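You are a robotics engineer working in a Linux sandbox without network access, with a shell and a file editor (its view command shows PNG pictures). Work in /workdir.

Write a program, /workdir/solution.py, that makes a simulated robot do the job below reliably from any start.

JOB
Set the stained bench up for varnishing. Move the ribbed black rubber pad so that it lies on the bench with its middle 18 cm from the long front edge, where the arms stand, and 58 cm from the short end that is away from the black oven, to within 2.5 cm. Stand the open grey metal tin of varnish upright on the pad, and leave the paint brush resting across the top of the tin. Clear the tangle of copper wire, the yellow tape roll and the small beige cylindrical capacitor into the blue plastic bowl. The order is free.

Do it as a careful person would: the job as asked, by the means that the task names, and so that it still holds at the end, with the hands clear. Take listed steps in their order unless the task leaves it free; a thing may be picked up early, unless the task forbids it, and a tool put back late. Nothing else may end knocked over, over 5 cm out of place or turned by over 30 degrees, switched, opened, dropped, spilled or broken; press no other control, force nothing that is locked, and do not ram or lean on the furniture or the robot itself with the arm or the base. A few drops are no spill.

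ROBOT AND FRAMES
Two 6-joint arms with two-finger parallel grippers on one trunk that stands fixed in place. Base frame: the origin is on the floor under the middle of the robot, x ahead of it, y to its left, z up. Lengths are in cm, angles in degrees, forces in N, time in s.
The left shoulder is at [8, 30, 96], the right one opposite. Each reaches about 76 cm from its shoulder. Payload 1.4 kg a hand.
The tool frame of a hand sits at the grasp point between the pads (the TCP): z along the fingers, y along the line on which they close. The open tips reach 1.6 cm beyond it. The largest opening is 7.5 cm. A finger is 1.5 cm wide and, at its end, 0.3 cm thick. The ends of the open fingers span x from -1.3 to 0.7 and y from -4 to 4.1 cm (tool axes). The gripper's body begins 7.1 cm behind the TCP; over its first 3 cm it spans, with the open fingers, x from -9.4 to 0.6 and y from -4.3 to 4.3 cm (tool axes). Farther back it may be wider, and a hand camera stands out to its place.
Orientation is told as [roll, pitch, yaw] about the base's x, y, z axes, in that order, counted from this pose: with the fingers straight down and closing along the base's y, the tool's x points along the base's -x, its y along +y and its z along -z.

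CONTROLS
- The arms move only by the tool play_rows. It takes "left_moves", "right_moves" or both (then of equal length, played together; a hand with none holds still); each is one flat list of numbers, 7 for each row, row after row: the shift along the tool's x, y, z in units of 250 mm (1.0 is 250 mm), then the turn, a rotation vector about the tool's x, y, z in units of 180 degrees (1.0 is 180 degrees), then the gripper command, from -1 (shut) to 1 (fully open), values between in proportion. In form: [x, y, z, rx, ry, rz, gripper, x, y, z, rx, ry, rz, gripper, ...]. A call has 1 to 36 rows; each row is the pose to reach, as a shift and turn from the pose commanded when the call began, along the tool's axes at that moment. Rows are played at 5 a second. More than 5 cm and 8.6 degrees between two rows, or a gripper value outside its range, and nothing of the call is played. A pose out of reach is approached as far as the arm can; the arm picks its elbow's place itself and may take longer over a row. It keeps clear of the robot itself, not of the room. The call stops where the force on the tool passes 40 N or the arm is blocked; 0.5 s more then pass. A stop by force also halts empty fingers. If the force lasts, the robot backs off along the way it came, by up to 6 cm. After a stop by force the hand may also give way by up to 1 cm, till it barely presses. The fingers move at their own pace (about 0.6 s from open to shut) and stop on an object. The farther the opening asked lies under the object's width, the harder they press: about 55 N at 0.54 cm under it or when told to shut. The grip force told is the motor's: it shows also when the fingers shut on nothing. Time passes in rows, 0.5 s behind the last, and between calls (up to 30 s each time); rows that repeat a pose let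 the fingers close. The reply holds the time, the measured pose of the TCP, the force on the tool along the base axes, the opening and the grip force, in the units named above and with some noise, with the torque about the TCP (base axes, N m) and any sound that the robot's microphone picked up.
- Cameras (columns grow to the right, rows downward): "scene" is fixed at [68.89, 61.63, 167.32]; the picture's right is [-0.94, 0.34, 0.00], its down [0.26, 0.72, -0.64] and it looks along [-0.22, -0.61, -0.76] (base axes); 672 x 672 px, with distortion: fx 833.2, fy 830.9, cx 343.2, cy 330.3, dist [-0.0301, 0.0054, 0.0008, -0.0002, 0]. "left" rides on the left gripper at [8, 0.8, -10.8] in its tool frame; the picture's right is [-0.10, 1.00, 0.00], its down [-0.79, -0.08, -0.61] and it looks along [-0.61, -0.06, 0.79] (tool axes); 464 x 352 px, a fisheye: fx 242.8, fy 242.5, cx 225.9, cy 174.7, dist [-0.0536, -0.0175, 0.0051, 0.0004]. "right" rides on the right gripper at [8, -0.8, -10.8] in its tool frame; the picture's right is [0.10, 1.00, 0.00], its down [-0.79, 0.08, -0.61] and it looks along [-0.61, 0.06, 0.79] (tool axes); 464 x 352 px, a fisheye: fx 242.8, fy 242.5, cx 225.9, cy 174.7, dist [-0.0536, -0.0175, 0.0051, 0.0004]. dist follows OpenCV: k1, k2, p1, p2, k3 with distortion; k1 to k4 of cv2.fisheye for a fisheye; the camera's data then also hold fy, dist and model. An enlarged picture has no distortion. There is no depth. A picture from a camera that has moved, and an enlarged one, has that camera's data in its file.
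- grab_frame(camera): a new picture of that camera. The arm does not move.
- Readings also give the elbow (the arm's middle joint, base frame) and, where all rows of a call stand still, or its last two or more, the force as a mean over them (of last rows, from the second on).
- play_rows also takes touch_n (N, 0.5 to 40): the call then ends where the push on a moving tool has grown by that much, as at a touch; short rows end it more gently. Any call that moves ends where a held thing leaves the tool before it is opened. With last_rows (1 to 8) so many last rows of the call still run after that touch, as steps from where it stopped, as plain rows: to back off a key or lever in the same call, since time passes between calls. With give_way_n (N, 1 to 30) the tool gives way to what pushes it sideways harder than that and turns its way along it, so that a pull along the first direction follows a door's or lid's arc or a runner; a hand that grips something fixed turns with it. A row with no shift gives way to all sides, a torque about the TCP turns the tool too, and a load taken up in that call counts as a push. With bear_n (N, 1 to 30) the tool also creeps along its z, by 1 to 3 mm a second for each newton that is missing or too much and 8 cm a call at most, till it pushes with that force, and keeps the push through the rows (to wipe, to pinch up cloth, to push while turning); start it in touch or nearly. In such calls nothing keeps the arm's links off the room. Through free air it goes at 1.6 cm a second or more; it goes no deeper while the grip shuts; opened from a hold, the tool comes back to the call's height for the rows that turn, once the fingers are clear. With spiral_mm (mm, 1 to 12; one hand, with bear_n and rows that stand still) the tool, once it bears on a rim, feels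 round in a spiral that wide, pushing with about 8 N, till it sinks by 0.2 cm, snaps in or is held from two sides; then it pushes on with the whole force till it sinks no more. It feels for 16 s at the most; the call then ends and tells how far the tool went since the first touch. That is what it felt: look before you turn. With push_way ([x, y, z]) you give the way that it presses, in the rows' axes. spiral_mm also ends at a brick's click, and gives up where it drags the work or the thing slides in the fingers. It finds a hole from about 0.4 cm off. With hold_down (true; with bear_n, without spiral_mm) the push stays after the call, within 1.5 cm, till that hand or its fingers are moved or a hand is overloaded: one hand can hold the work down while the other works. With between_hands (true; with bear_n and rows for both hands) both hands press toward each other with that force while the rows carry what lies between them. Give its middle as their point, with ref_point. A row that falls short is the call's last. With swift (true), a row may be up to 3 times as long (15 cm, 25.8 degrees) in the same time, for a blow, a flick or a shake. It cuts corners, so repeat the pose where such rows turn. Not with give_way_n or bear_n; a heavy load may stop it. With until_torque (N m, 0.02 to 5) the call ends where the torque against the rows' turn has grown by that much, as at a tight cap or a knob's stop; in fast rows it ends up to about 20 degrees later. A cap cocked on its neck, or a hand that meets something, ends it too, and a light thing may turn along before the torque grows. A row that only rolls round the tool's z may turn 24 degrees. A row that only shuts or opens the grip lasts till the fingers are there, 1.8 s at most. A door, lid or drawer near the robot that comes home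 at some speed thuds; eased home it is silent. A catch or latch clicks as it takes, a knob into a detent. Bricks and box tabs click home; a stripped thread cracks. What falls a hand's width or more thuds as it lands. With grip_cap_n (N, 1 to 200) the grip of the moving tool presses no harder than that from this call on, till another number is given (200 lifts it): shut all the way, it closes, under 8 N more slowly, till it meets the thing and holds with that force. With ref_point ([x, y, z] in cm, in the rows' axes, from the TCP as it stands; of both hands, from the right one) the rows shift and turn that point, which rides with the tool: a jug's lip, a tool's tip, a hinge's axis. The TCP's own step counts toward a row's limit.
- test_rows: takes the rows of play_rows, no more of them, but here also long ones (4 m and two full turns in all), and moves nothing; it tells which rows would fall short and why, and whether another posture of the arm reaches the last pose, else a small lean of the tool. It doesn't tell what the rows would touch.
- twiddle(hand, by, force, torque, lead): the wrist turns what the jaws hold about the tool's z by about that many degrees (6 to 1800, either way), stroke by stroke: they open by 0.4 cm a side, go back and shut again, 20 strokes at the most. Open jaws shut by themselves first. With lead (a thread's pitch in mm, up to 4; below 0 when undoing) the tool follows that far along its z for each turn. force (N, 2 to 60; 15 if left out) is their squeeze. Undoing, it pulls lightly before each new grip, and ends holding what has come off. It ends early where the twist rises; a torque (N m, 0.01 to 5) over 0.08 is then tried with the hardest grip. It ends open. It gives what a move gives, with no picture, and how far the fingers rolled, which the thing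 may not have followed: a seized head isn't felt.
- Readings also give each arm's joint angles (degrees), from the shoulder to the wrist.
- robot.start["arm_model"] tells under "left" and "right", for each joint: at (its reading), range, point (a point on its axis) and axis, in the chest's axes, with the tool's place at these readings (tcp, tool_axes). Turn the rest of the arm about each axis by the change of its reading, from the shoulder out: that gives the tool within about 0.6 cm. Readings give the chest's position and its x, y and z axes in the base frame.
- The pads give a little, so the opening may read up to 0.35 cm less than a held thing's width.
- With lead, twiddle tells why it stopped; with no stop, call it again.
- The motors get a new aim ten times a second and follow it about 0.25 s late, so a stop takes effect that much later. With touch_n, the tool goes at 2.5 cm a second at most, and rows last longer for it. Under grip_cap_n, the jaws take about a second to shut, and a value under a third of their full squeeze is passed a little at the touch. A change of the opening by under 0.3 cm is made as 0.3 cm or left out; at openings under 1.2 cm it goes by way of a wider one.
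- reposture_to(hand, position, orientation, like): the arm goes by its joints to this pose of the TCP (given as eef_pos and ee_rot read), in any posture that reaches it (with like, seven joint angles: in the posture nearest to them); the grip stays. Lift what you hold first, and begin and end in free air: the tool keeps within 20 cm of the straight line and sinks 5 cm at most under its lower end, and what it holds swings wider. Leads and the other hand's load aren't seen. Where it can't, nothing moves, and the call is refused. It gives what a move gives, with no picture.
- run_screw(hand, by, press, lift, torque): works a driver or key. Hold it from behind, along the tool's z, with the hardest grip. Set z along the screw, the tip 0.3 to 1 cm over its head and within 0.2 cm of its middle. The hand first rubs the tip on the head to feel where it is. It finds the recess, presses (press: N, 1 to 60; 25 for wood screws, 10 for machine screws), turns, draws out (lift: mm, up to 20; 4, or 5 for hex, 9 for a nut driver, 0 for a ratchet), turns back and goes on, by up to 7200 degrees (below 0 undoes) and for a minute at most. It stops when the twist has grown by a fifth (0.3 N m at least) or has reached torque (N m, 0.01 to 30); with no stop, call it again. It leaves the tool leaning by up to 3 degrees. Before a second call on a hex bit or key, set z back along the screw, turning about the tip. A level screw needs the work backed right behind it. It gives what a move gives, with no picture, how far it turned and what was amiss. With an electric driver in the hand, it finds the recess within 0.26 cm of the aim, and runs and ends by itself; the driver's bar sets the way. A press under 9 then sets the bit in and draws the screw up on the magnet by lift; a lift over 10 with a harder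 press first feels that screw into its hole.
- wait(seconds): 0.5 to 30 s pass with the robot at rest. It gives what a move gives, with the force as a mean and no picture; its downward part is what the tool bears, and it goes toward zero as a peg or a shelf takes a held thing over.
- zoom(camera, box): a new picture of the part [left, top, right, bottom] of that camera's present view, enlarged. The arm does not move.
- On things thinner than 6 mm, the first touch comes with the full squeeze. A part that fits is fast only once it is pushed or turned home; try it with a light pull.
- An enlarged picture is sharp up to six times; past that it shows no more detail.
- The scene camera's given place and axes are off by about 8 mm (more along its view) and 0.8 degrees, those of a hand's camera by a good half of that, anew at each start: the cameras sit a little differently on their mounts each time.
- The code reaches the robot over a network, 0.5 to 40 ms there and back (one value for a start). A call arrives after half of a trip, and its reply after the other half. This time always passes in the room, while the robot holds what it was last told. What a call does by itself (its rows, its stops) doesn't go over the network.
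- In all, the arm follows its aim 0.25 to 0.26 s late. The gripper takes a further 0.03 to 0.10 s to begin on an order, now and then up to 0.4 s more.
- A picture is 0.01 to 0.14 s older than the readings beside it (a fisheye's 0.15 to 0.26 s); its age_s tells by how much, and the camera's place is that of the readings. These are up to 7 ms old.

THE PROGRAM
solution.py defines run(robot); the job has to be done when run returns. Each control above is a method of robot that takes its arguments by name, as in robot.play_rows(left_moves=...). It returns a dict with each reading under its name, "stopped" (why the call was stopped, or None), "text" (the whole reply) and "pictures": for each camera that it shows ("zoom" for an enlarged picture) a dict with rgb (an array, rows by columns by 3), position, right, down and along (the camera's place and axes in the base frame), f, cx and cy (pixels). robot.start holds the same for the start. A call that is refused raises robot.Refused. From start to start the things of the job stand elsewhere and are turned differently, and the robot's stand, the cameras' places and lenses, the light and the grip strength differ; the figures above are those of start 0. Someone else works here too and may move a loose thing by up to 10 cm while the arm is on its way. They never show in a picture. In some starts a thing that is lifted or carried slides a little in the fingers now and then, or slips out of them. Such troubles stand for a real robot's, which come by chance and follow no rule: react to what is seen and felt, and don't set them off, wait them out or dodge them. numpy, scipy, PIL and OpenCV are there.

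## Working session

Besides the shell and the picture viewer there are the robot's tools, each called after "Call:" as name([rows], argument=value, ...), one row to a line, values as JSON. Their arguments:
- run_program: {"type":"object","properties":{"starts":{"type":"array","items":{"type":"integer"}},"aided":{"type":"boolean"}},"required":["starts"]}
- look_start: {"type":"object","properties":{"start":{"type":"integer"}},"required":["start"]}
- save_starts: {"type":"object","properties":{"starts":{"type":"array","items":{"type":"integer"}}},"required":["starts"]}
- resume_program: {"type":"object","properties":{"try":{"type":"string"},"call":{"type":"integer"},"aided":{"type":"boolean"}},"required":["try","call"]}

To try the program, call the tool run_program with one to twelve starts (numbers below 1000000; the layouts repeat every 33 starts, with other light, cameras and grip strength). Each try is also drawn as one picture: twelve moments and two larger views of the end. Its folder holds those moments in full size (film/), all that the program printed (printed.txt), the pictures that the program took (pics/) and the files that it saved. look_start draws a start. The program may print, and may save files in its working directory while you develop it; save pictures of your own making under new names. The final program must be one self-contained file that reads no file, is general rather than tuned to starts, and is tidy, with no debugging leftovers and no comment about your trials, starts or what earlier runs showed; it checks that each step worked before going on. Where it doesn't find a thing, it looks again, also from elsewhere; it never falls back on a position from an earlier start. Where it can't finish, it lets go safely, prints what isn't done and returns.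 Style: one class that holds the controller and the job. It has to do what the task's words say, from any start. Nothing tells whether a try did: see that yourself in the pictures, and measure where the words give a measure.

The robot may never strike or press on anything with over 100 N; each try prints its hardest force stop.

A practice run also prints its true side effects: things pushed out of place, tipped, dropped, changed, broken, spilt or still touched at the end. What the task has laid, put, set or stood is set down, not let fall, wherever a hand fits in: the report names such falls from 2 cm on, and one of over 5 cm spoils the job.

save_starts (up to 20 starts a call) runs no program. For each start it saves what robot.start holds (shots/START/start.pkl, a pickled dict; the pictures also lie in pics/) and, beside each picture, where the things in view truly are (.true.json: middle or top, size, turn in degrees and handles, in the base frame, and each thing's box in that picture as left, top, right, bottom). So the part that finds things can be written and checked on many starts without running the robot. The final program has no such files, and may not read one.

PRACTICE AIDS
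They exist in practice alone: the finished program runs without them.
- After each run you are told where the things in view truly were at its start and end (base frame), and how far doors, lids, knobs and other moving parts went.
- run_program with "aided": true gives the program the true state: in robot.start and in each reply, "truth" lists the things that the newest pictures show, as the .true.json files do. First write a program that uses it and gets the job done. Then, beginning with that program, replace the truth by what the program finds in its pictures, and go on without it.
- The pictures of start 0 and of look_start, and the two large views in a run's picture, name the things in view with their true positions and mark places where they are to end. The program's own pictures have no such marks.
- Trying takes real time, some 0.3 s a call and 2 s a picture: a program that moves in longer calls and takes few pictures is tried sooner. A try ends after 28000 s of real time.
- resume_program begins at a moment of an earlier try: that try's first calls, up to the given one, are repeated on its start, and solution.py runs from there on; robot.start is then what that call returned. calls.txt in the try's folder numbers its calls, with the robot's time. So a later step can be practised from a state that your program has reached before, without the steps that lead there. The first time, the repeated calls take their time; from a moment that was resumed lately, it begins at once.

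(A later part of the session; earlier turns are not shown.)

```bash
cd /workdir && wc src/*.py && ls runs | tail -5 && cat build.sh && cat src/a_head.py
```

```text
  646  4587 34452 src/a_head.py
  542  3737 32024 src/b_job.py
  536  3495 30442 src/c_work.py
 1724 11819 96918 total
021_start14
021_start23
021_start30
021_start5
021_start7
#!/bin/bash
# usage: build.sh [dev tail]
cd /workdir
cat src/a_head.py src/b_job.py src/c_work.py > dev/sol.py
cp dev/sol.py solution.py
if [ -n "$1" ]; then cat dev/$1.py >> solution.py; fi
"""Sets the stained bench up for varnishing.

The scene camera's picture of the bench top serves as a map. Every hand picture is matched to that map, which tells
where the hand truly is. Things are found by fitting their outlines to the pictures. Grips, places and routes are
chosen from many candidates by reach and clearance. Lengths are in cm, angles in radians, poses are 4 x 4 matrices.
"""
import contextlib
import functools
import itertools

import cv2
import numpy as np
from scipy.optimize import least_squares
from scipy.spatial.transform import Rotation

TOP = 90.0  # height of the bench top
GOAL_DEPTH, GOAL_ALONG = 18.0, 58.0
BENCH_DEPTH, FREE_LENGTH = 65.0, 94.5  # the free part of the top, from its end to the oven
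# Boxes as (middle, half size), from where the plane of the oven's side meets the bench's front edge.
OVEN, OVEN_HANDLE = np.array([(43, 25, 0), (24, 25, 48)]), np.array([(16, 25, 44), (3, 25, 4)])
SCRAP = ("tape", "wad", "capacitor")
SUPPORT = {"tape": "bowl", "wad": "bowl", "capacitor": "bowl", "pad": "bench", "tin": "pad", "brush": "tin"}
LATER = {"tape": 4, "capacitor": 7, "pad": 10}  # the cost of doing a thing before the flattest scrap
BLOCKED = 1000  # added to the cost of a pose in which the hand comes too near to something
PLAIN = 0.15  # how far above a sure score a fit needs no second thought
PATIENCE, STEP_LIMIT = 6, 60  # how many setbacks a thing may have, and how many steps the whole job
HOVER, NEAR = 7.0, 3.5  # how far back from a grip the hand stops to look
SLIDE = {"tin": 0.9, "pad": 1.8, "brush": 1.5}  # the least slide in the fingers that a hand's picture shows reliably
DRAW_PRESS, STROKE = 2.7, 4.8  # how far below the pad's top the soft arm is sent to stroke it, and how far along
PACE = {"tin": 1.2, "pad": 2.0, "brush": 2.0}  # cm a row
SQUEEZE = {"wad": 14, "tape": 25, "capacitor": 25}  # N; the other things get the full grip
SIDES = {"left": 1, "right": -1}
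DEG = np.pi / 180


# ---------------------------------------------------------------------------------------------------------- geometry

def shift(x, y=None, z=None):
    """Translations, from vectors or from their three components."""
    p = np.asarray(x, float) if y is None else np.stack(np.broadcast_arrays(x, y, z), -1)
    T = np.broadcast_to(np.eye(4), p.shape[:-1] + (4, 4)).copy()
    T[..., :3, 3] = p
    return T


def spin(axis, angle):
    """Rotations about the x (0), y (1) or z (2) axis."""
    T = shift(np.zeros(np.shape(angle) + (3,)))
    i, j = (axis + 1) % 3, (axis + 2) % 3
    T[..., i, i] = T[..., j, j] = np.cos(angle)
    T[..., j, i], T[..., i, j] = np.sin(angle), -np.sin(angle)
    return T


def nudge(T, step):
    """T shifted by step[:3] and turned about its own origin by the rotation vector step[3:], in outer axes."""
    step = np.asarray(step, float)
    turn = Rotation.from_rotvec(step[..., 3:].reshape(-1, 3)).as_matrix().reshape(step.shape[:-1] + (3, 3))
    out = shift(T[..., :3, 3] + step[..., :3])
    out[..., :3, :3] = turn @ T[..., :3, :3]
    return out


def between(A, B):
    """The step that nudges A to B."""
    turn = B[..., :3, :3] @ np.swapaxes(A[..., :3, :3], -1, -2)
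    vector = Rotation.from_matrix(turn.reshape(-1, 3, 3)).as_rotvec().reshape(turn.shape[:-1])
    return np.concatenate([B[..., :3, 3] - A[..., :3, 3], vector], -1)


def apply(T, points):
    return points @ np.swapaxes(T[..., :3, :3], -1, -2) + T[..., None, :3, 3]


def norm(v):
    return np.sqrt(np.einsum("...i,...i", v, v))


def unit(v):
    return v / (norm(v)[..., None] + 1e-9)


def grid(*axes):
    """All combinations of the given values, one per row."""
    return np.stack(np.meshgrid(*axes, indexing="ij"), -1).reshape(-1, len(axes)).astype(float)


def around(point, radius):
    """Points on the bench top and a hand's width above it, round a point."""
    return np.r_[point[:2], TOP] + grid([-radius, 0, radius], [-radius, 0, radius], [0, 9])


def along(corners, spacing):
    """Evenly spread points on a polyline, and its direction at each."""
    corners = np.asarray(corners, float)
    steps = np.diff(corners, axis=0)
    length = np.r_[0, np.cumsum(norm(steps))]
    count = max(1, round(length[-1] / spacing))
    at = (np.arange(count) + 0.5) * length[-1] / count
    i = np.searchsorted(length, at) - 1
    return corners[i] + unit(steps)[i] * (at - length[i])[:, None], unit(steps)[i]


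def box_distance(points, middle, half):
    out = np.abs(points - np.float32(middle)) - np.float32(half)
    return norm(np.maximum(out, 0)) + np.minimum(out.max(-1), 0)


def heading(T):
    return np.arctan2(T[1, 0], T[0, 0])


def tilt(T):
    return np.arccos(np.clip(T[..., 2, 2], -1, 1))


inverse = np.linalg.inv
UP = np.array([0.0, 0.0, 1.0])
CUBE = grid(*[[-1, 0, 1]] * 3)


# ----------------------------------------------------------------------------------------------------------- the arms

UPPER_ARM, FOREARM, WRIST, ELBOW_ZERO = 26.4, 25.23, 7.36, 13.76 * DEG
WRIST_TO_TCP = np.array([4.44, 0, 16.67])
JOINT_LOW = np.array([-145, -88, 2, -88, -88, -118]) * DEG
JOINT_HIGH = np.array([145, 118, 175, 88, 88, 118]) * DEG
FOLDED = np.array([-30, 105, 75]) * DEG  # shoulder, elbow and wrist with the hand high and drawn in
OPEN = 7.5
TRIM_LIMIT = np.repeat([2.5, 6 * DEG], 3)
LINK_RADIUS = 4.0
LINK_POINTS = np.array([(0, 1, 0, 0), (0, 0.75, 0.25, 0), (0, 0.5, 0.5, 0), (0, 0.25, 0.75, 0), (0, 0, 1, 0), (0, 0, 0, 1)])


def arm_base(side):
    return np.array([6.0, 30.0 * SIDES[side], 96.0])


def forward(side, q):
    """The tool's pose at the joint angles q, and the places of shoulder, elbow and both wrist joints."""
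    swing, shoulder, elbow, pitch, yaw, roll = np.moveaxis(q, -1, 0)
    lean = np.stack([0 * swing, shoulder, shoulder + elbow - ELBOW_ZERO, shoulder + elbow + pitch], -1)
    links = np.array([0, UPPER_ARM, FOREARM, WRIST])
    out, up = 2 + np.cumsum(links * np.sin(lean), -1), np.cumsum(links * np.cos(lean), -1)
    places = arm_base(side) + np.stack([out * np.cos(swing)[..., None], out * np.sin(swing)[..., None], up], -1)
    turn = spin(2, swing) @ spin(1, lean[..., 3]) @ spin(0, yaw) @ spin(2, roll)
    return shift(places[..., 3, :]) @ turn @ shift(WRIST_TO_TCP), places


def solve(side, T):
    """The joint angles for a tool pose, and roughly how many cm the arm has to spare there."""
    wrist = T[..., :3, 3] - T[..., :3, :3] @ WRIST_TO_TCP - arm_base(side)
    swing = np.arctan2(wrist[..., 1], wrist[..., 0])
    M = spin(2, -swing) @ T
    lean = (np.arctan2(M[..., 0, 2], M[..., 2, 2]) + np.pi / 4) % (2 * np.pi) - np.pi / 4
    out, up = norm(wrist[..., :2]) - 2 - WRIST * np.sin(lean), wrist[..., 2] - WRIST * np.cos(lean)
    bend = np.arccos(np.clip((out ** 2 + up ** 2 - UPPER_ARM ** 2 - FOREARM ** 2) / (2 * UPPER_ARM * FOREARM), -1, 1))
    shoulder = np.arctan2(out, up) - np.arctan2(FOREARM * np.sin(bend), UPPER_ARM + FOREARM * np.cos(bend))
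    q = np.stack([swing, shoulder, bend + ELBOW_ZERO, lean - shoulder - bend - ELBOW_ZERO,
                  -np.arcsin(np.clip(M[..., 1, 2], -1, 1)), np.arctan2(M[..., 1, 0], M[..., 1, 1])], -1)
    joint_room = np.minimum(q - JOINT_LOW, JOINT_HIGH - q).min(-1) / DEG * 0.3
    return q, np.minimum(joint_room, UPPER_ARM + FOREARM - np.hypot(out, up))


def pointing(turn, lean, roll=0.0):
    """Fingers down, leaning away from the camera about their closing line, which slopes by roll."""
    return spin(2, turn) @ spin(0, roll) @ spin(1, np.pi - np.asarray(lean))


def backed(poses, distance, steep=1):
    """Tool poses drawn back by that distance, between along the fingers and (the more, the steeper) straight up."""
    return shift(distance * unit(steep * UP - poses[..., :3, 2])) @ poses


def hand_parts(opening):
    """Points on both fingers, on the gripper's body and on the camera with its stalk, in tool axes."""
    tip = [(0.6, 0, 1.6), (-0.5, 0, 1.6), (0.6, 0.3, 1.6), (-0.5, 0.3, 1.6)]
    edges = [[(0.6, 0, 1.6), (0.7, 0, -6.5)],
             [(0.6, 0.3, 1.6), (0.7, 0.7, -0.6), (0.7, 2.4, -5.2), (0.7, 2.4, -7)],
             [(-0.5, 0, 1.6), (-2.3, 0, -0.6), (-5.6, 0, -3.8), (-9.4, 0, -5.2)],
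             [(-0.5, 0.3, 1.6), (-2.3, 0.7, -0.6), (-4, 2.4, -5.2), (-9.4, 1.6, -5.4)]]
    finger = np.vstack([tip] + [along(edge, 1.2)[0] for edge in edges]) + [0, opening / 2, 0]
    plate = along([(0.7, 4.5, -7), (0.7, -4.5, -7), (-9.7, -4.5, -7), (-9.7, 4.5, -7), (0.7, 4.5, -7)], 1.4)[0]
    body = np.vstack([plate, grid([-9.7, 0.7], [-4.5, 4.5], [-7, -8.5]), grid([-8, -1.4], [-2.4, 2.4], [-12, -17])])
    stalk = along([(-1, 0, -12.2), (8, 0, -11.8)], 1.5)[0]
    housing = along([(6.8, 0, -11.7), (9.2, 0, -9.9), (11, 0, -12.1), (8.6, 0, -13.9), (6.8, 0, -11.7)], 1.0)[0]
    camera = np.vstack([stalk + [0.4, 0, 0.4]] + [housing + [0, y, 0] for y in (-2.7, 0, 2.7)])
    return finger, finger * [1, -1, 1], body, camera


# --------------------------------------------------------------------------------------------------------- the things

# Colours as ranges of (log brightness, log red/green, log green/blue), relative to the bench's wood.
PAINTS = {
    "wood": ((-0.27, -0.03, -0.04), (0.4, 0.035, 0.03)),
    "blue": ((-2.2, -1.2, -1.0), (-0.4, -0.12, -0.27)),
    "yellow": ((-1.2, -0.08, 0.3), (0.2, 0.05, 1.5)),
    "black": ((-3.0, -0.12, -0.22), (-0.75, 0.01, 0.0)),
    "bristle": ((-3.0, -0.08, -0.18), (-0.6, 0.08, 0.02)),
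    "steel": ((-1.0, -0.12, -0.25), (0.6, 0.02, -0.06)),
    "handle": ((-0.7, 0.03, 0.0), (0.15, 0.15, 0.16)),
    "finger": ((-3.0, -0.25, -0.40), (-0.3, 0.0, 0.0)),
    "tin": ((-1.7, -0.07, -0.15), (0.2, 0.06, 0.10)),
    "beige": ((-1.2, -0.04, -0.01), (0.15, 0.05, 0.12)),
    "shaded beige": ((-1.6, -0.12, -0.12), (0.15, 0.0, 0.1)),
    "copper": ((-1.6, 0.12, 0.0), (0.1, 0.8, 0.5)),
}
PAINT_INDEX = {name: i for i, name in enumerate(PAINTS)}
PAINT_LOW, PAINT_HIGH = np.float32(list(PAINTS.values())).transpose(1, 0, 2)
PAINT_SLACK = np.float32([0.25, 0.05, 0.07])
OUTLINE, CREASE, FACE = 0, 1, 2


def marks(points, tangents, normals, other_normals, paint, kind=OUTLINE):
    """Samples of a model: on an edge between two faces with the given normals, or (FACE) inside its outline."""
    columns = np.broadcast_arrays(points, tangents, normals, other_normals)
    return np.hstack([*columns, np.tile([PAINT_INDEX[paint], kind], (len(points), 1))])


def lathe(profile, facets, paint):
    """Marks of a round body whose side runs through the (radius, height) pairs, from the bottom up."""
    profile = np.array([(0, profile[0][1])] + profile + [(0, profile[-1][1])], float)
    normals = unit(np.diff(profile, axis=0))[:, ::-1] * [1, -1]
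    angles, half = np.arange(facets) * 2 * np.pi / facets, np.pi / facets

    def ring(pair, extra=0.0):
        return np.c_[pair[0] * np.cos(angles + extra), pair[0] * np.sin(angles + extra), np.full(facets, pair[1])]

    last = len(profile) - 2
    rows = [marks(ring(profile[i]), ring((1, 0), np.pi / 2), ring(normals[i - 1]), ring(normals[i]), paint,
                  CREASE if i == last else OUTLINE) for i in range(1, last + 1)]
    for i in range(1, last):
        for point, way in zip(*along(profile[i:i + 2], 2 * half * profile[:, 0].max())):
            rows.append(marks(ring(point), ring(way), ring(normals[i], -half), ring(normals[i], half), paint))
    return np.vstack(rows)


def slab(outline, low, high, paint, spacing=0.9):
    """Marks of a flat body along a part of its outline, which runs anticlockwise."""
    points, ways = along(np.c_[outline, np.zeros(len(outline))], spacing)
    out = np.cross(ways, UP)
    return np.vstack([marks(points + low * UP, ways, -UP, out, paint), marks(points + high * UP, ways, out, UP, paint)])


def faces(points, paint):
    return marks(points, UP, UP, UP, paint, FACE)


def oval(length, width, turn=0.0):
    angles = np.linspace(0, 2 * np.pi, 25)
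    return np.c_[length * np.cos(angles), width * np.sin(angles)] @ spin(2, turn)[:2, :2].T / 2


def both_sides(half):
    """An outline from its first half, by mirroring that in the x axis."""
    return half + [(x, -y) for x, y in reversed(half)]


def finger_marks():
    edge = [(-1.9, 3.75, -0.4), (-1.3, 3.75, 0.45), (-0.4, 3.75, 1.55), (0.55, 3.75, 1.58), (0.6, 3.95, 1.6),
            (0.6, 4.07, 1.4), (0.6, 4.43, -0.6), (0.6, 4.95, -2.0)]
    points, ways = along(edge, 0.15)
    out = unit(points - [0.3, 3.9, 0.2])
    return np.vstack([marks(points * m, ways * m, out * m, np.array([1.0, 0, 0]), "finger", CREASE)
                      for m in ([1, 1, 1], [1, -1, 1])])


def lying(rows, radius, length):
    """The marks of a round body, laid on its side along x."""
    T = shift(-length / 2, 0, radius) @ spin(1, np.pi / 2)
    turned = (rows[:, 3:12].reshape(-1, 3) @ T[:3, :3].T).reshape(-1, 9)
    return np.hstack([apply(T, rows[:, :3]), turned, rows[:, 12:]])


BOWL_SIDE = [(4.1, 0.0), (5.7, 1.5), (6.45, 3.8), (7.4, 7.95)]
BOWL_INSIDE = [(0, 0.4), (3.8, 0.4), (5.3, 1.9), (6.2, 4.0), (7.15, 8.0)]
PAD_HEIGHT, TIN_HEIGHT, TIN_WALL, BRUSH_BALANCE = 1.4, 7.5, 4.35, 2.2
HANDLE = [(2.2, 2.45), (0, 2.0), (-2, 1.15), (-3, 1.0), (-6, 1.4), (-8, 1.55), (-9.5, 1.4), (-10.5, 0.95), (-11, 0.2)]
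PAD_OUTLINE = [(-5.85, 0), (-5.85, -2.2), (-5.6, -2.65), (-5.15, -2.85), (5.15, -2.85), (5.6, -2.65), (5.85, -2.2),
               (5.85, 0)]
TAPE_MARKS = lathe([(1.98, 0), (1.98, 1.75)], 20, "yellow")
CAPACITOR_MARKS = np.vstack([lathe([(1.4, 0), (1.4, 5.35)], 16, "beige"), faces(grid([0], [0], range(1, 5)), "beige")])

# Each shape stands on its own z = 0. Its marks are fitted to pictures; a fit counts from the score "sure" on. "turns"
# is the angle after which it looks the same. Its boxes, drums and shell are what the hand keeps clear of.
SHAPES = {
    "bowl": dict(marks=lathe(BOWL_SIDE, 36, "blue"), turns=0, step=1.2, sure=0.5, shell=np.add(BOWL_INSIDE, [0.1, -0.12])),
    "tin": dict(marks=lathe([(4.47, 0), (4.35, TIN_HEIGHT)], 32, "tin"), turns=0, step=0.7, sure=0.5,
                shell=[(TIN_WALL, 0), (TIN_WALL, TIN_HEIGHT - 0.15)], drums=[(TIN_WALL, 4.0)]),
    "pad": dict(marks=np.vstack([slab(both_sides(PAD_OUTLINE), 0.4, 0.9, "black"), faces(grid([-4, -2, 0, 2, 4], [-1.5, 1.5], [1]), "black")]),
                turns=180, step=1.0, sure=0.55, boxes=[((0, 0, 0.7), (6, 3, 0.7))]),
    "brush": dict(marks=np.vstack([slab(both_sides(HANDLE), 0.55, 1.1, "handle", 1.3),
                                   slab([(2.2, -2.5), (5.8, -2.5)], 0.4, 1.3, "steel"),
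                                   slab([(5.8, 2.5), (2.2, 2.5)], 0.4, 1.3, "steel"),
                                   slab([(5.8, -2.55), (11, -2.55), (11, 2.55), (5.8, 2.55)], 0.3, 1.3, "bristle"),
< truncated lines 312-386 >
... 2
        found.append((coming, holding, opening + 0 * lean, width + 0 * lean, cost))
    return tuple(np.concatenate(column) for column in zip(*found))


def with_tips_at(T, opening, height):
    tips = grid([-0.5, 0.6], [-opening / 2, opening / 2], [1.6])
    return shift(0, 0, height - apply(T, tips)[..., 2].min(-1)) @ T


# ----------------------------------------------------------------------------------------------------------- pictures

def make_view(picture):
    """A picture with its lens and its camera's pose."""
    pose = shift(picture["position"])
    axes = np.array([picture["right"], picture["down"], picture["along"]], float).T
    pose[:3, :3] = Rotation.from_matrix(axes).as_matrix()
    return dict(colours=tones(np.asarray(picture["rgb"])), pose=pose, model=picture.get("model"),
                dist=picture.get("dist"), f=np.array([picture["f"], picture.get("fy", picture["f"])]),
                c=np.array([picture["cx"], picture["cy"]]), cache={})


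def lens_matrix(view):
    return np.array([[view["f"][0], 0, view["c"][0]], [0, view["f"][1], view["c"][1]], [0, 0, 1]])


def pieced_together(plain, parts, corner, zoom, size):
    """One enlarged view of a plain picture, from the given corner on, made sharp by enlarged parts of it."""
    view = dict(plain, model=None, dist=None, f=plain["f"] * zoom, c=(plain["c"] - corner) * zoom)
    maps = cv2.initUndistortRectifyMap(lens_matrix(plain), plain["dist"], None, lens_matrix(view), (size, size),
                                       cv2.CV_32FC1)
    colours = view["colours"] = cv2.remap(plain["colours"], *maps, cv2.INTER_LINEAR, borderMode=cv2.BORDER_REPLICATE)
    for part in parts:
        warp = (lens_matrix(view) @ inverse(lens_matrix(part)))[:2]
        inside = cv2.warpAffine(np.ones_like(part["colours"][..., 0]), warp, (size, size)) > 0.999
        piece = cv2.warpAffine(part["colours"], warp, (size, size))[inside]
        colours[inside] = piece - np.median((piece - colours[inside])[::11], axis=0)
    return view


def lens(view, points):
    """The pixels of points that are given in the camera's axes."""
    k, flat = view["dist"], points[..., :2]
    if view["model"] == "fisheye":
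        radius = norm(flat) + 1e-9
        angle = np.minimum(np.arctan2(radius, points[..., 2]), 1.35)
        flat = flat * (angle * np.polyval([*k[::-1], 1], angle ** 2) / radius)[..., None]
    else:
        flat = flat / np.maximum(points[..., 2:], 0.5)
        if view["model"] == "radial":
            square = np.minimum(norm(flat) ** 2, 1.5)[..., None]
            skew = np.array([k[3], k[2]])
            flat = flat * (np.polyval([k[4], k[1], k[0], 1], square) + 2 * (flat @ skew)[..., None]) + skew * square
    return flat * view["f"] + view["c"]


def project(view, points):
    return lens(view, (points - view["pose"][:3, 3]) @ view["pose"][:3, :3])


def rays(view, pixels):
    """The directions of pixels in the camera's axes."""
    undistort = cv2.fisheye.undistortPoints if view["model"] == "fisheye" else cv2.undistortPoints
    flat = undistort(np.reshape(pixels, (-1, 1, 2)).astype(float), lens_matrix(view), view["dist"])[:, 0]
    return unit(np.c_[flat, np.ones(len(flat))]).reshape(np.shape(pixels)[:-1] + (3,))


def on_bench(pose, directions):
    """Where directions from a camera meet the plane of the bench top."""
    directions = directions @ pose[:3, :3].T
    return pose[:3, 3] + directions * ((TOP - pose[2, 3]) / np.minimum(directions[..., 2:], -1e-3))


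def pixel_grid(height, width):
    return np.stack(np.meshgrid(np.arange(width), np.arange(height)), -1).astype(np.float32)


def sample(image, pixels, mode=cv2.INTER_LINEAR):
    """The image's values at any array of pixels; zero outside it."""
    flat = np.float32(pixels).reshape(-1, 2)
    count = len(flat)
    flat = np.concatenate([flat, np.zeros((2048 - count % 2048, 2), np.float32)]).reshape(-1, 2048, 2)
    values = cv2.remap(image, flat, None, mode).reshape((-1,) + image.shape[2:])
    return values[:count].reshape(pixels.shape[:-1] + image.shape[2:])


def blur(image, sigma):
    return cv2.GaussianBlur(image, (0, 0), sigma)


def band_pass(image, valid, fine, coarse):
    valid = valid.astype(np.float32)
    low, high = (blur(image * valid, s) / (blur(valid, s) + 1e-4) for s in (coarse, fine))
    return (high - low) * valid


def cover(view, points, distance, margin):
    """Notes that the view ends at that distance within margin cm of the hull of the points."""
    local = apply(inverse(view["pose"]), points)
    local = local[local[:, 2] > 0.2 * norm(local)]
    if len(local):
        pixels = lens(view, local[:, None] + margin * unit(CUBE[1::3])).reshape(-1, 2)
        hull = cv2.convexHull(np.clip(pixels, -9999, 9999).astype(np.int32))
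        inside = cv2.fillConvexPoly(np.zeros(view["free"].shape, np.uint8), hull, 1) > 0
        view["free"][inside] = np.minimum(view["free"][inside], distance)


def patch_matches(expected, image, valid, reach, half=11):
    """Distinct spots of the expected picture, and where within reach pixels the image shows each of them."""
    usable = cv2.erode(np.pad(valid[half:-half, half:-half], half).astype(np.uint8), np.ones((half + 4,) * 2))
    corners = cv2.goodFeaturesToTrack(expected, 220, 0.002, 10, mask=usable, blockSize=7)
    padded, window = np.pad(image, reach + half), 2 * (reach + half) + 1
    spots, found = [], []
    for x, y in [] if corners is None else corners[:, 0].astype(int):
        patch = expected[y - half:y + half + 1, x - half:x + half + 1]
        rating = cv2.matchTemplate(padded[y:y + window, x:x + window], patch, cv2.TM_CCOEFF_NORMED)
        _, best, _, (i, j) = cv2.minMaxLoc(rating)
        if best > 0.6 and 0 < i < 2 * reach and 0 < j < 2 * reach:
            before, after = np.array([[rating[j, i - 1], rating[j - 1, i]], [rating[j, i + 1], rating[j + 1, i]]])
            spots.append((x, y))
            found.append((before - after) / (2 * (before + after - 2 * best) - 1e-9) + (x + i - reach, y + j - reach))
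    return np.array(spots, int).reshape(-1, 2), np.array(found).reshape(-1, 2)


def pattern(view):
    """The grey picture in which stains and grain show best."""
    return np.log(np.exp(view["colours"] @ np.float32([1, -0.13, -0.07])) + 0.08)


def tones(rgb):
    """Log brightness, log red/green and log green/blue of each pixel."""
    red, green, blue = cv2.split(np.log(rgb.astype(np.float32) + 8))
    return cv2.merge([(red + green + blue) / 3, red - green, green - blue])


def likeness(colours, paint):
    """How well colours suit a paint (given by its index), from 0 to 1."""
    excess = np.maximum(np.maximum(PAINT_LOW[paint] - colours, colours - PAINT_HIGH[paint]), 0) / PAINT_SLACK
    return np.exp(-np.einsum("...i,...i", excess, excess))


def tangle(view):
    """How much each spot looks like a tangle of copper wire: reddish, with thin light and dark lines."""
    if "tangle" not in view["cache"]:
        light, kernel = view["colours"][..., 0], cv2.getStructuringElement(cv2.MORPH_ELLIPSE, (7, 7))
        bright, dark = (blur(cv2.morphologyEx(light, op, kernel), 3) for op in (cv2.MORPH_TOPHAT, cv2.MORPH_BLACKHAT))
        ridges = np.sqrt(np.maximum(bright * dark, 0))
        reddish = blur(likeness(view["colours"], PAINT_INDEX["copper"]), 2.5)
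        view["cache"]["tangle"] = np.clip((ridges - 0.05) / 0.15, 0, 1.3) * np.clip(1.6 * reddish, 0, 1)
    return view["cache"]["tangle"]


def greenish(view):
    """How plainly each spot is greener than the wood."""
    if "greenish" not in view["cache"]:
        view["cache"]["greenish"] = np.clip((blur(view["colours"] @ np.float32([0, -1, 1]), 1.5) - 0.005) / 0.02, 0, 1)
    return view["cache"]["greenish"]


def evidence(shape, poses, view, spread, stride=1):
    """For each pose of a shape: the share of its marks that a view confirms, and the share that it can see."""
    rows = SHAPES[shape]["marks"][::stride]
    points, tangents, normals, others = rows[:, :12].reshape(-1, 4, 3).transpose(1, 0, 2)
    paint, kind = rows[:, 12].astype(int), rows[:, 13]
    local = np.float32(inverse(view["pose"]) @ poses)
    eye = -np.einsum("nji,nj->ni", local[:, :3, :3], local[:, :3, 3])
    front, other = (eye @ n.T > np.sum(n * points, 1) for n in (normals, others))
    active = (front != other) | (front & (kind == CREASE)) | (kind == FACE)
    i, j = np.nonzero(active)
    sight = points[j] - eye[i]
    distance = norm(sight)
    across = unit(np.cross(tangents[j], sight))
    across *= (np.sign(np.sum(across * normals[j], 1)) * (kind[j] != FACE)
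               * np.maximum(spread, 1.2 * distance / np.float32(view["f"][0])))[:, None]
    sight, across = (np.einsum("nij,nj->ni", local[i, :3, :3], v) for v in (sight, across))
    inner, outer = lens(view, sight - across), lens(view, sight + across)
    seen = np.minimum(*(sample(view["free"], p, cv2.INTER_NEAREST) for p in (inner, outer))) > distance
    if shape == "wad":
        value = sample(tangle(view), inner) - sample(tangle(view), outer)
    else:
        inside, outside = sample(view["colours"], inner), sample(view["colours"], outer)
        contrast = norm((inside - outside) * np.float32([1, 2, 2]))
        value = likeness(inside, paint[j]) * np.where(kind[j] == FACE, 0.7, contrast / (contrast + 0.12))
        if shape in THINGS["capacitor"]:  # it has nearly the wood's colour, but is greener and darker
            lighter = (kind[j] == OUTLINE) & (inside[:, 0] > np.maximum(outside[:, 0], -0.3))
            value *= (0.55 + 0.65 * sample(greenish(view), inner)) * (1 - 0.7 * lighter)
    count = active.sum(1) + 1e-6
    return np.bincount(i, value * seen, len(poses)) / count, np.bincount(i, seen, len(poses)) / count


def score(shape, poses, views, spread, stride=1, needed=0.6):
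    """How well the views bear out each pose of a shape. Sharp views count most, and a pose loses where less than the
    needed share of it is in view."""
    if len(poses) > 4000:
        parts = np.array_split(poses, len(poses) // 2000)
        return np.concatenate([score(shape, part, views, spread, stride, needed) for part in parts])
    spread = max(spread, 0.45) if shape == "wad" else spread
    confirmed = seen = best = 0
    for view in views:
        sharpness = view["f"][0] / norm(poses[:, :3, 3] - view["pose"][:3, 3])
        weight = np.minimum(1, sharpness / (20 if shape == "wad" else 12)) ** 2
        share, visible = evidence(shape, poses, view, spread, stride)
        confirmed, seen = confirmed + weight * share, seen + weight * visible
        best = np.maximum(best, weight * (visible > 0))
    return confirmed / np.maximum(seen, needed * best + 0.05)


def refine(shape, pose, views, scatter, rng, pull=0.0, pivot=None, needed=0.6):
    """The best pose near the given one, and its score. scatter tells how far each of the six freedoms may go; the
    shape turns about its origin, or about the pivot."""
    pivot = shift(pose[:3, 3] if pivot is None else pivot)
    rest = inverse(pivot) @ pose
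    scatter = np.array(scatter, float)
    mean, cover = np.zeros(6), np.eye(6)
    reach = min(scatter[:3].max(), 1.5 * SHAPES[shape]["step"])
    for spread in np.maximum(reach * 0.75 ** np.arange(12), 0.1):
        draws = np.vstack([mean, rng.multivariate_normal(mean, cover, 160)])
        rating = score(shape, nudge(pivot, draws * scatter) @ rest, views, spread, 1, needed)
        best = draws[np.argsort(pull * np.sum(draws ** 2, 1) - rating)[:20]]
        cover = 0.7 * (best - mean).T @ (best - mean) / len(best) + 0.15 * cover + 1e-5 * np.eye(6)
        mean = best.mean(0)
    pose = nudge(pivot, mean * scatter) @ rest
    return pose, score(shape, pose[None], views, 0.14, 1, needed)[0]


def scrap_in_bowl(view, bowl):
    """The names of the scrap whose colours a view shows through the mouth of a bowl at that pose."""
    mouth = grid(*[np.arange(-6.5, 6.6, 0.1)] * 2, [BOWL_INSIDE[-1][1]])
    pixels = project(view, apply(bowl, mouth))
    colours = sample(view["colours"], pixels)
    inside = (norm(mouth[:, :2]) < 6.5) & (sample(view["free"], pixels, cv2.INTER_NEAREST) > 0)
    names = []
    for name, paint, area in (("tape", "yellow", 0.8), ("wad", "copper", 0.3), ("capacitor", "shaded beige", 0.8)):
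        spots = np.uint8(inside & (likeness(colours, PAINT_INDEX[paint]) > 0.6)).reshape(131, 131)
        if cv2.morphologyEx(spots, cv2.MORPH_OPEN, np.ones((3, 3) if name == "wad" else (6, 6))).sum() > 100 * area:
            names.append(name)
    return names


def top_outline(view, cell=0.25):
    """A view in the plane of the bench top: its wooden points, its black points, and the border of the wood with the
    outward normal and whether that points away from the camera, so that no side face can show there."""
    plan = np.stack(np.meshgrid(np.arange(-20, 120, cell), np.arange(-90, 140, cell), [TOP]), -1)[:, :, 0]
    pixels = project(view, plan)
    colours = blur(sample(view["colours"], pixels), 0.8)
    seen = sample(view["free"], pixels, cv2.INTER_NEAREST) > 0
    seen &= view["pose"][2, 3] - TOP > 0.35 * norm(plan - view["pose"][:3, 3])
    wood = cv2.morphologyEx(np.uint8(seen & (likeness(colours, PAINT_INDEX["wood"]) > 0.5)), cv2.MORPH_OPEN,
                            np.ones((3, 3)))
    contours = sorted(cv2.findContours(wood, cv2.RETR_EXTERNAL, cv2.CHAIN_APPROX_NONE)[0], key=cv2.contourArea)
    contours = [c for c in contours[-3 if "side" in view else -1:] if cv2.contourArea(c) * cell ** 2 > 100]
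    wood = cv2.drawContours(0 * wood, contours, -1, 1, cv2.FILLED)
    normals = -unit(np.stack(np.gradient(blur(np.float32(wood), 3))[::-1], -1))
    border = (wood > cv2.erode(wood, np.ones((3, 3)))) & (cv2.erode(np.uint8(seen), np.ones((7, 7))) > 0)
    points, normals = plan[border, :2] + cell / 2 * normals[border], normals[border]
    dark = seen & (likeness(colours, PAINT_INDEX["black"]) > 0.5)
    behind = np.sum((points - view["pose"][:2, 3]) * normals, 1) > 2
    return plan[wood > 0, :2], plan[dark, :2], points, normals, behind


def straight_edge(points, normals, way, slack):
    """The longest straight line through edge points whose outward normal is within slack of the direction way."""
    best = np.zeros(len(points), bool)
    for angle in way + np.arange(-slack, slack + 1e-6, 0.5 * DEG):
        normal = np.array([np.cos(angle), np.sin(angle)])
        suits, offsets = normals @ normal > 0.9, points @ normal
        if suits.sum() > best.sum():
            counts, bounds = np.histogram(offsets[suits], np.arange(-200, 200, 0.3))
            near = suits & (np.abs(offsets - bounds[np.argmax(np.convolve(counts, [1, 1, 1], "same"))] - 0.15) < 0.45)
            best = near if near.sum() > best.sum() else best
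    return points[best]


def line_normal(points):
    """The normal of the line through the points, on the side of the base's x axis."""
    normal = np.linalg.svd(points - points.mean(0), full_matrices=False)[2][1]
    return normal * np.sign(normal[0])
```

```bash
cd /workdir && sed -n 250,335p src/a_head.py | tail -n +1 | awk 'NR>=1' | sed -n '1,200p' | head -0; grep -n "^def \|^SHAPES\|^THINGS" src/a_head.py | sed -n 25,45p; sed -n 310,392p src/a_head.py
```

```text
254:def both_sides(half):
259:def finger_marks():
268:def lying(rows, radius, length):
286:SHAPES = {
315:THINGS = {"bowl": ["bowl"], "tape": ["tape", "tape on edge"], "tin": ["tin"], "pad": ["pad"], "brush": ["brush"],
320:def skin(shape):
326:def distance_to(shape, T, points):
340:def grips(shape):
375:def with_tips_at(T, opening, height):
382:def make_view(picture):
392:def lens_matrix(view):
396:def pieced_together(plain, parts, corner, zoom, size):
410:def lens(view, points):
426:def project(view, points):
430:def rays(view, pixels):
437:def on_bench(pose, directions):
443:def pixel_grid(height, width):
447:def sample(image, pixels, mode=cv2.INTER_LINEAR):
456:def blur(image, sigma):
460:def band_pass(image, valid, fine, coarse):
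466:def cover(view, points, distance, margin):
}
for entry in SHAPES.values():
    entry["marks"] = np.float32(np.random.default_rng(0).permutation(entry["marks"]))
    entry["size"] = norm(entry["marks"][:, :2]).max()
# The shapes that each thing can take, in the order in which the things are looked for.
THINGS = {"bowl": ["bowl"], "tape": ["tape", "tape on edge"], "tin": ["tin"], "pad": ["pad"], "brush": ["brush"],
          "wad": ["wad"], "capacitor": ["capacitor", "capacitor lying"]}


@functools.cache
def skin(shape):
    """Points spread over a shape's surface."""
    points = SHAPES[shape]["marks"][:, :3]
    return points[np.unique(np.round(points / (0.2 * SHAPES[shape]["size"] + 0.5)), axis=0, return_index=True)[1]]


def distance_to(shape, T, points):
    """The signed distance of points from a shape at the pose T."""
    shape = SHAPES[shape]
    local = (points - np.float32(T[:3, 3])) @ np.float32(T[:3, :3])
    section = np.stack([norm(local[..., :2]), local[..., 2]], -1)
    found = [box_distance(local, middle, half) for middle, half in shape.get("boxes", [])]
    found += [box_distance(section, (0, high / 2), (radius, high / 2)) for radius, high in shape.get("drums", [])]
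    for a, b in itertools.pairwise(np.float32(shape.get("shell", []))):
        part = np.clip((section - a) @ (b - a) / ((b - a) @ (b - a)), 0, 1)
        found.append(norm(section - a - part[..., None] * (b - a)) - 0.15)
    return np.min(found, axis=0)


@functools.cache
def grips(shape):
    """Ways to take a shape. For each: the tool's pose in the shape's axes as the fingers come down, and once the shape
    has turned square to them; the opening to come with; the width held; and a cost."""
    turns = np.arange(0, 360, 10)
    if shape == "tin":
        turn, lean, wall = grid(turns * DEG, np.arange(0, 75, 3) * DEG, [-1, 1]).T
        deep = np.interp(lean, [30 * DEG, 70 * DEG], [2.2, 1.5])
        middle = shift(0.3 * deep * np.tan(lean), wall * TIN_WALL, 0)
        T = with_tips_at(spin(2, turn) @ middle @ pointing(0, lean) @ shift(-0.1, 0, -1.1), 0.3, TIN_HEIGHT - deep)
        return T, T, 3.6 + 0 * lean, 0.3 + 0 * lean, 0 * lean
    both = np.array([0, 180])
    # Each spot: place along x, turns of the hand, greatest skew, slopes of the closing line, width, tips' height, cost.
    spots = {
        "pad": [(x, both, 12, [0], 6.0, 0.25, 0.04 * x * x) for x in (-4.6, -3, -1.5, 0, 1.5, 3, 4.6)],
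        "brush": [(x, both, 22, [-10, 0, 10], width, 0.45, cost)
                  for x, width, cost in ((3.2, 5.0, 0), (4.8, 5.0, 0.6), (7.5, 5.0, 3), (-3, 2.0, 4), (-8, 3.1, 8))],
        "tape": [(0, turns, 0, [-8, 0, 8], 4.0, 0.25, 0)],
        "tape on edge": [(0, both + 90, 20, [-10, 0, 10], 1.8, 1.5, 0)],
        "capacitor": [(0, turns, 0, [-10, 0, 10], 2.8, tips, cost) for tips, cost in ((2.4, 0), (3.6, 1.5))],
        "capacitor lying": [(0, both, 24, [-20, -10, 0, 10, 20], 2.8, 0.4, 0)],
        "wad": [(0, both, 21, [0], 2.2, -0.05, 0), (0, both + 90, 21, [0], 3.0, -0.05, 3)],
    }[shape]
    found = []
    for x, ways, most, slopes, width, tips, cost in spots:
        skews = np.unique(np.linspace(-most, most, 7 if shape == "wad" else 5))
        turn, skew, lean, roll = (grid(ways, skews, np.arange(-20, 64, 3), slopes) * DEG).T
        opening = min(OPEN, width + 2.8)
        ahead = shift(-0.1, 0, -0.6 if shape == "wad" else -1.1)
        coming, holding = (with_tips_at(shift(x, 0, 0) @ pointing(angle, lean, roll) @ ahead, opening, tips)
                           for angle in (turn + skew, turn))
        cost = cost + 8 * np.abs(roll) + (30 if shape in ("wad", "pad") else 15) * skew ** 2
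        found.append((coming, holding, opening + 0 * lean, width + 0 * lean, cost))
    return tuple(np.concatenate(column) for column in zip(*found))


def with_tips_at(T, opening, height):
    tips = grid([-0.5, 0.6], [-opening / 2, opening / 2], [1.6])
    return shift(0, 0, height - apply(T, tips)[..., 2].min(-1)) @ T


# ----------------------------------------------------------------------------------------------------------- pictures

def make_view(picture):
    """A picture with its lens and its camera's pose."""
    pose = shift(picture["position"])
    axes = np.array([picture["right"], picture["down"], picture["along"]], float).T
    pose[:3, :3] = Rotation.from_matrix(axes).as_matrix()
    return dict(colours=tones(np.asarray(picture["rgb"])), pose=pose, model=picture.get("model"),
                dist=picture.get("dist"), f=np.array([picture["f"], picture.get("fy", picture["f"])]),
                c=np.array([picture["cx"], picture["cy"]]), cache={})


def lens_matrix(view):
```

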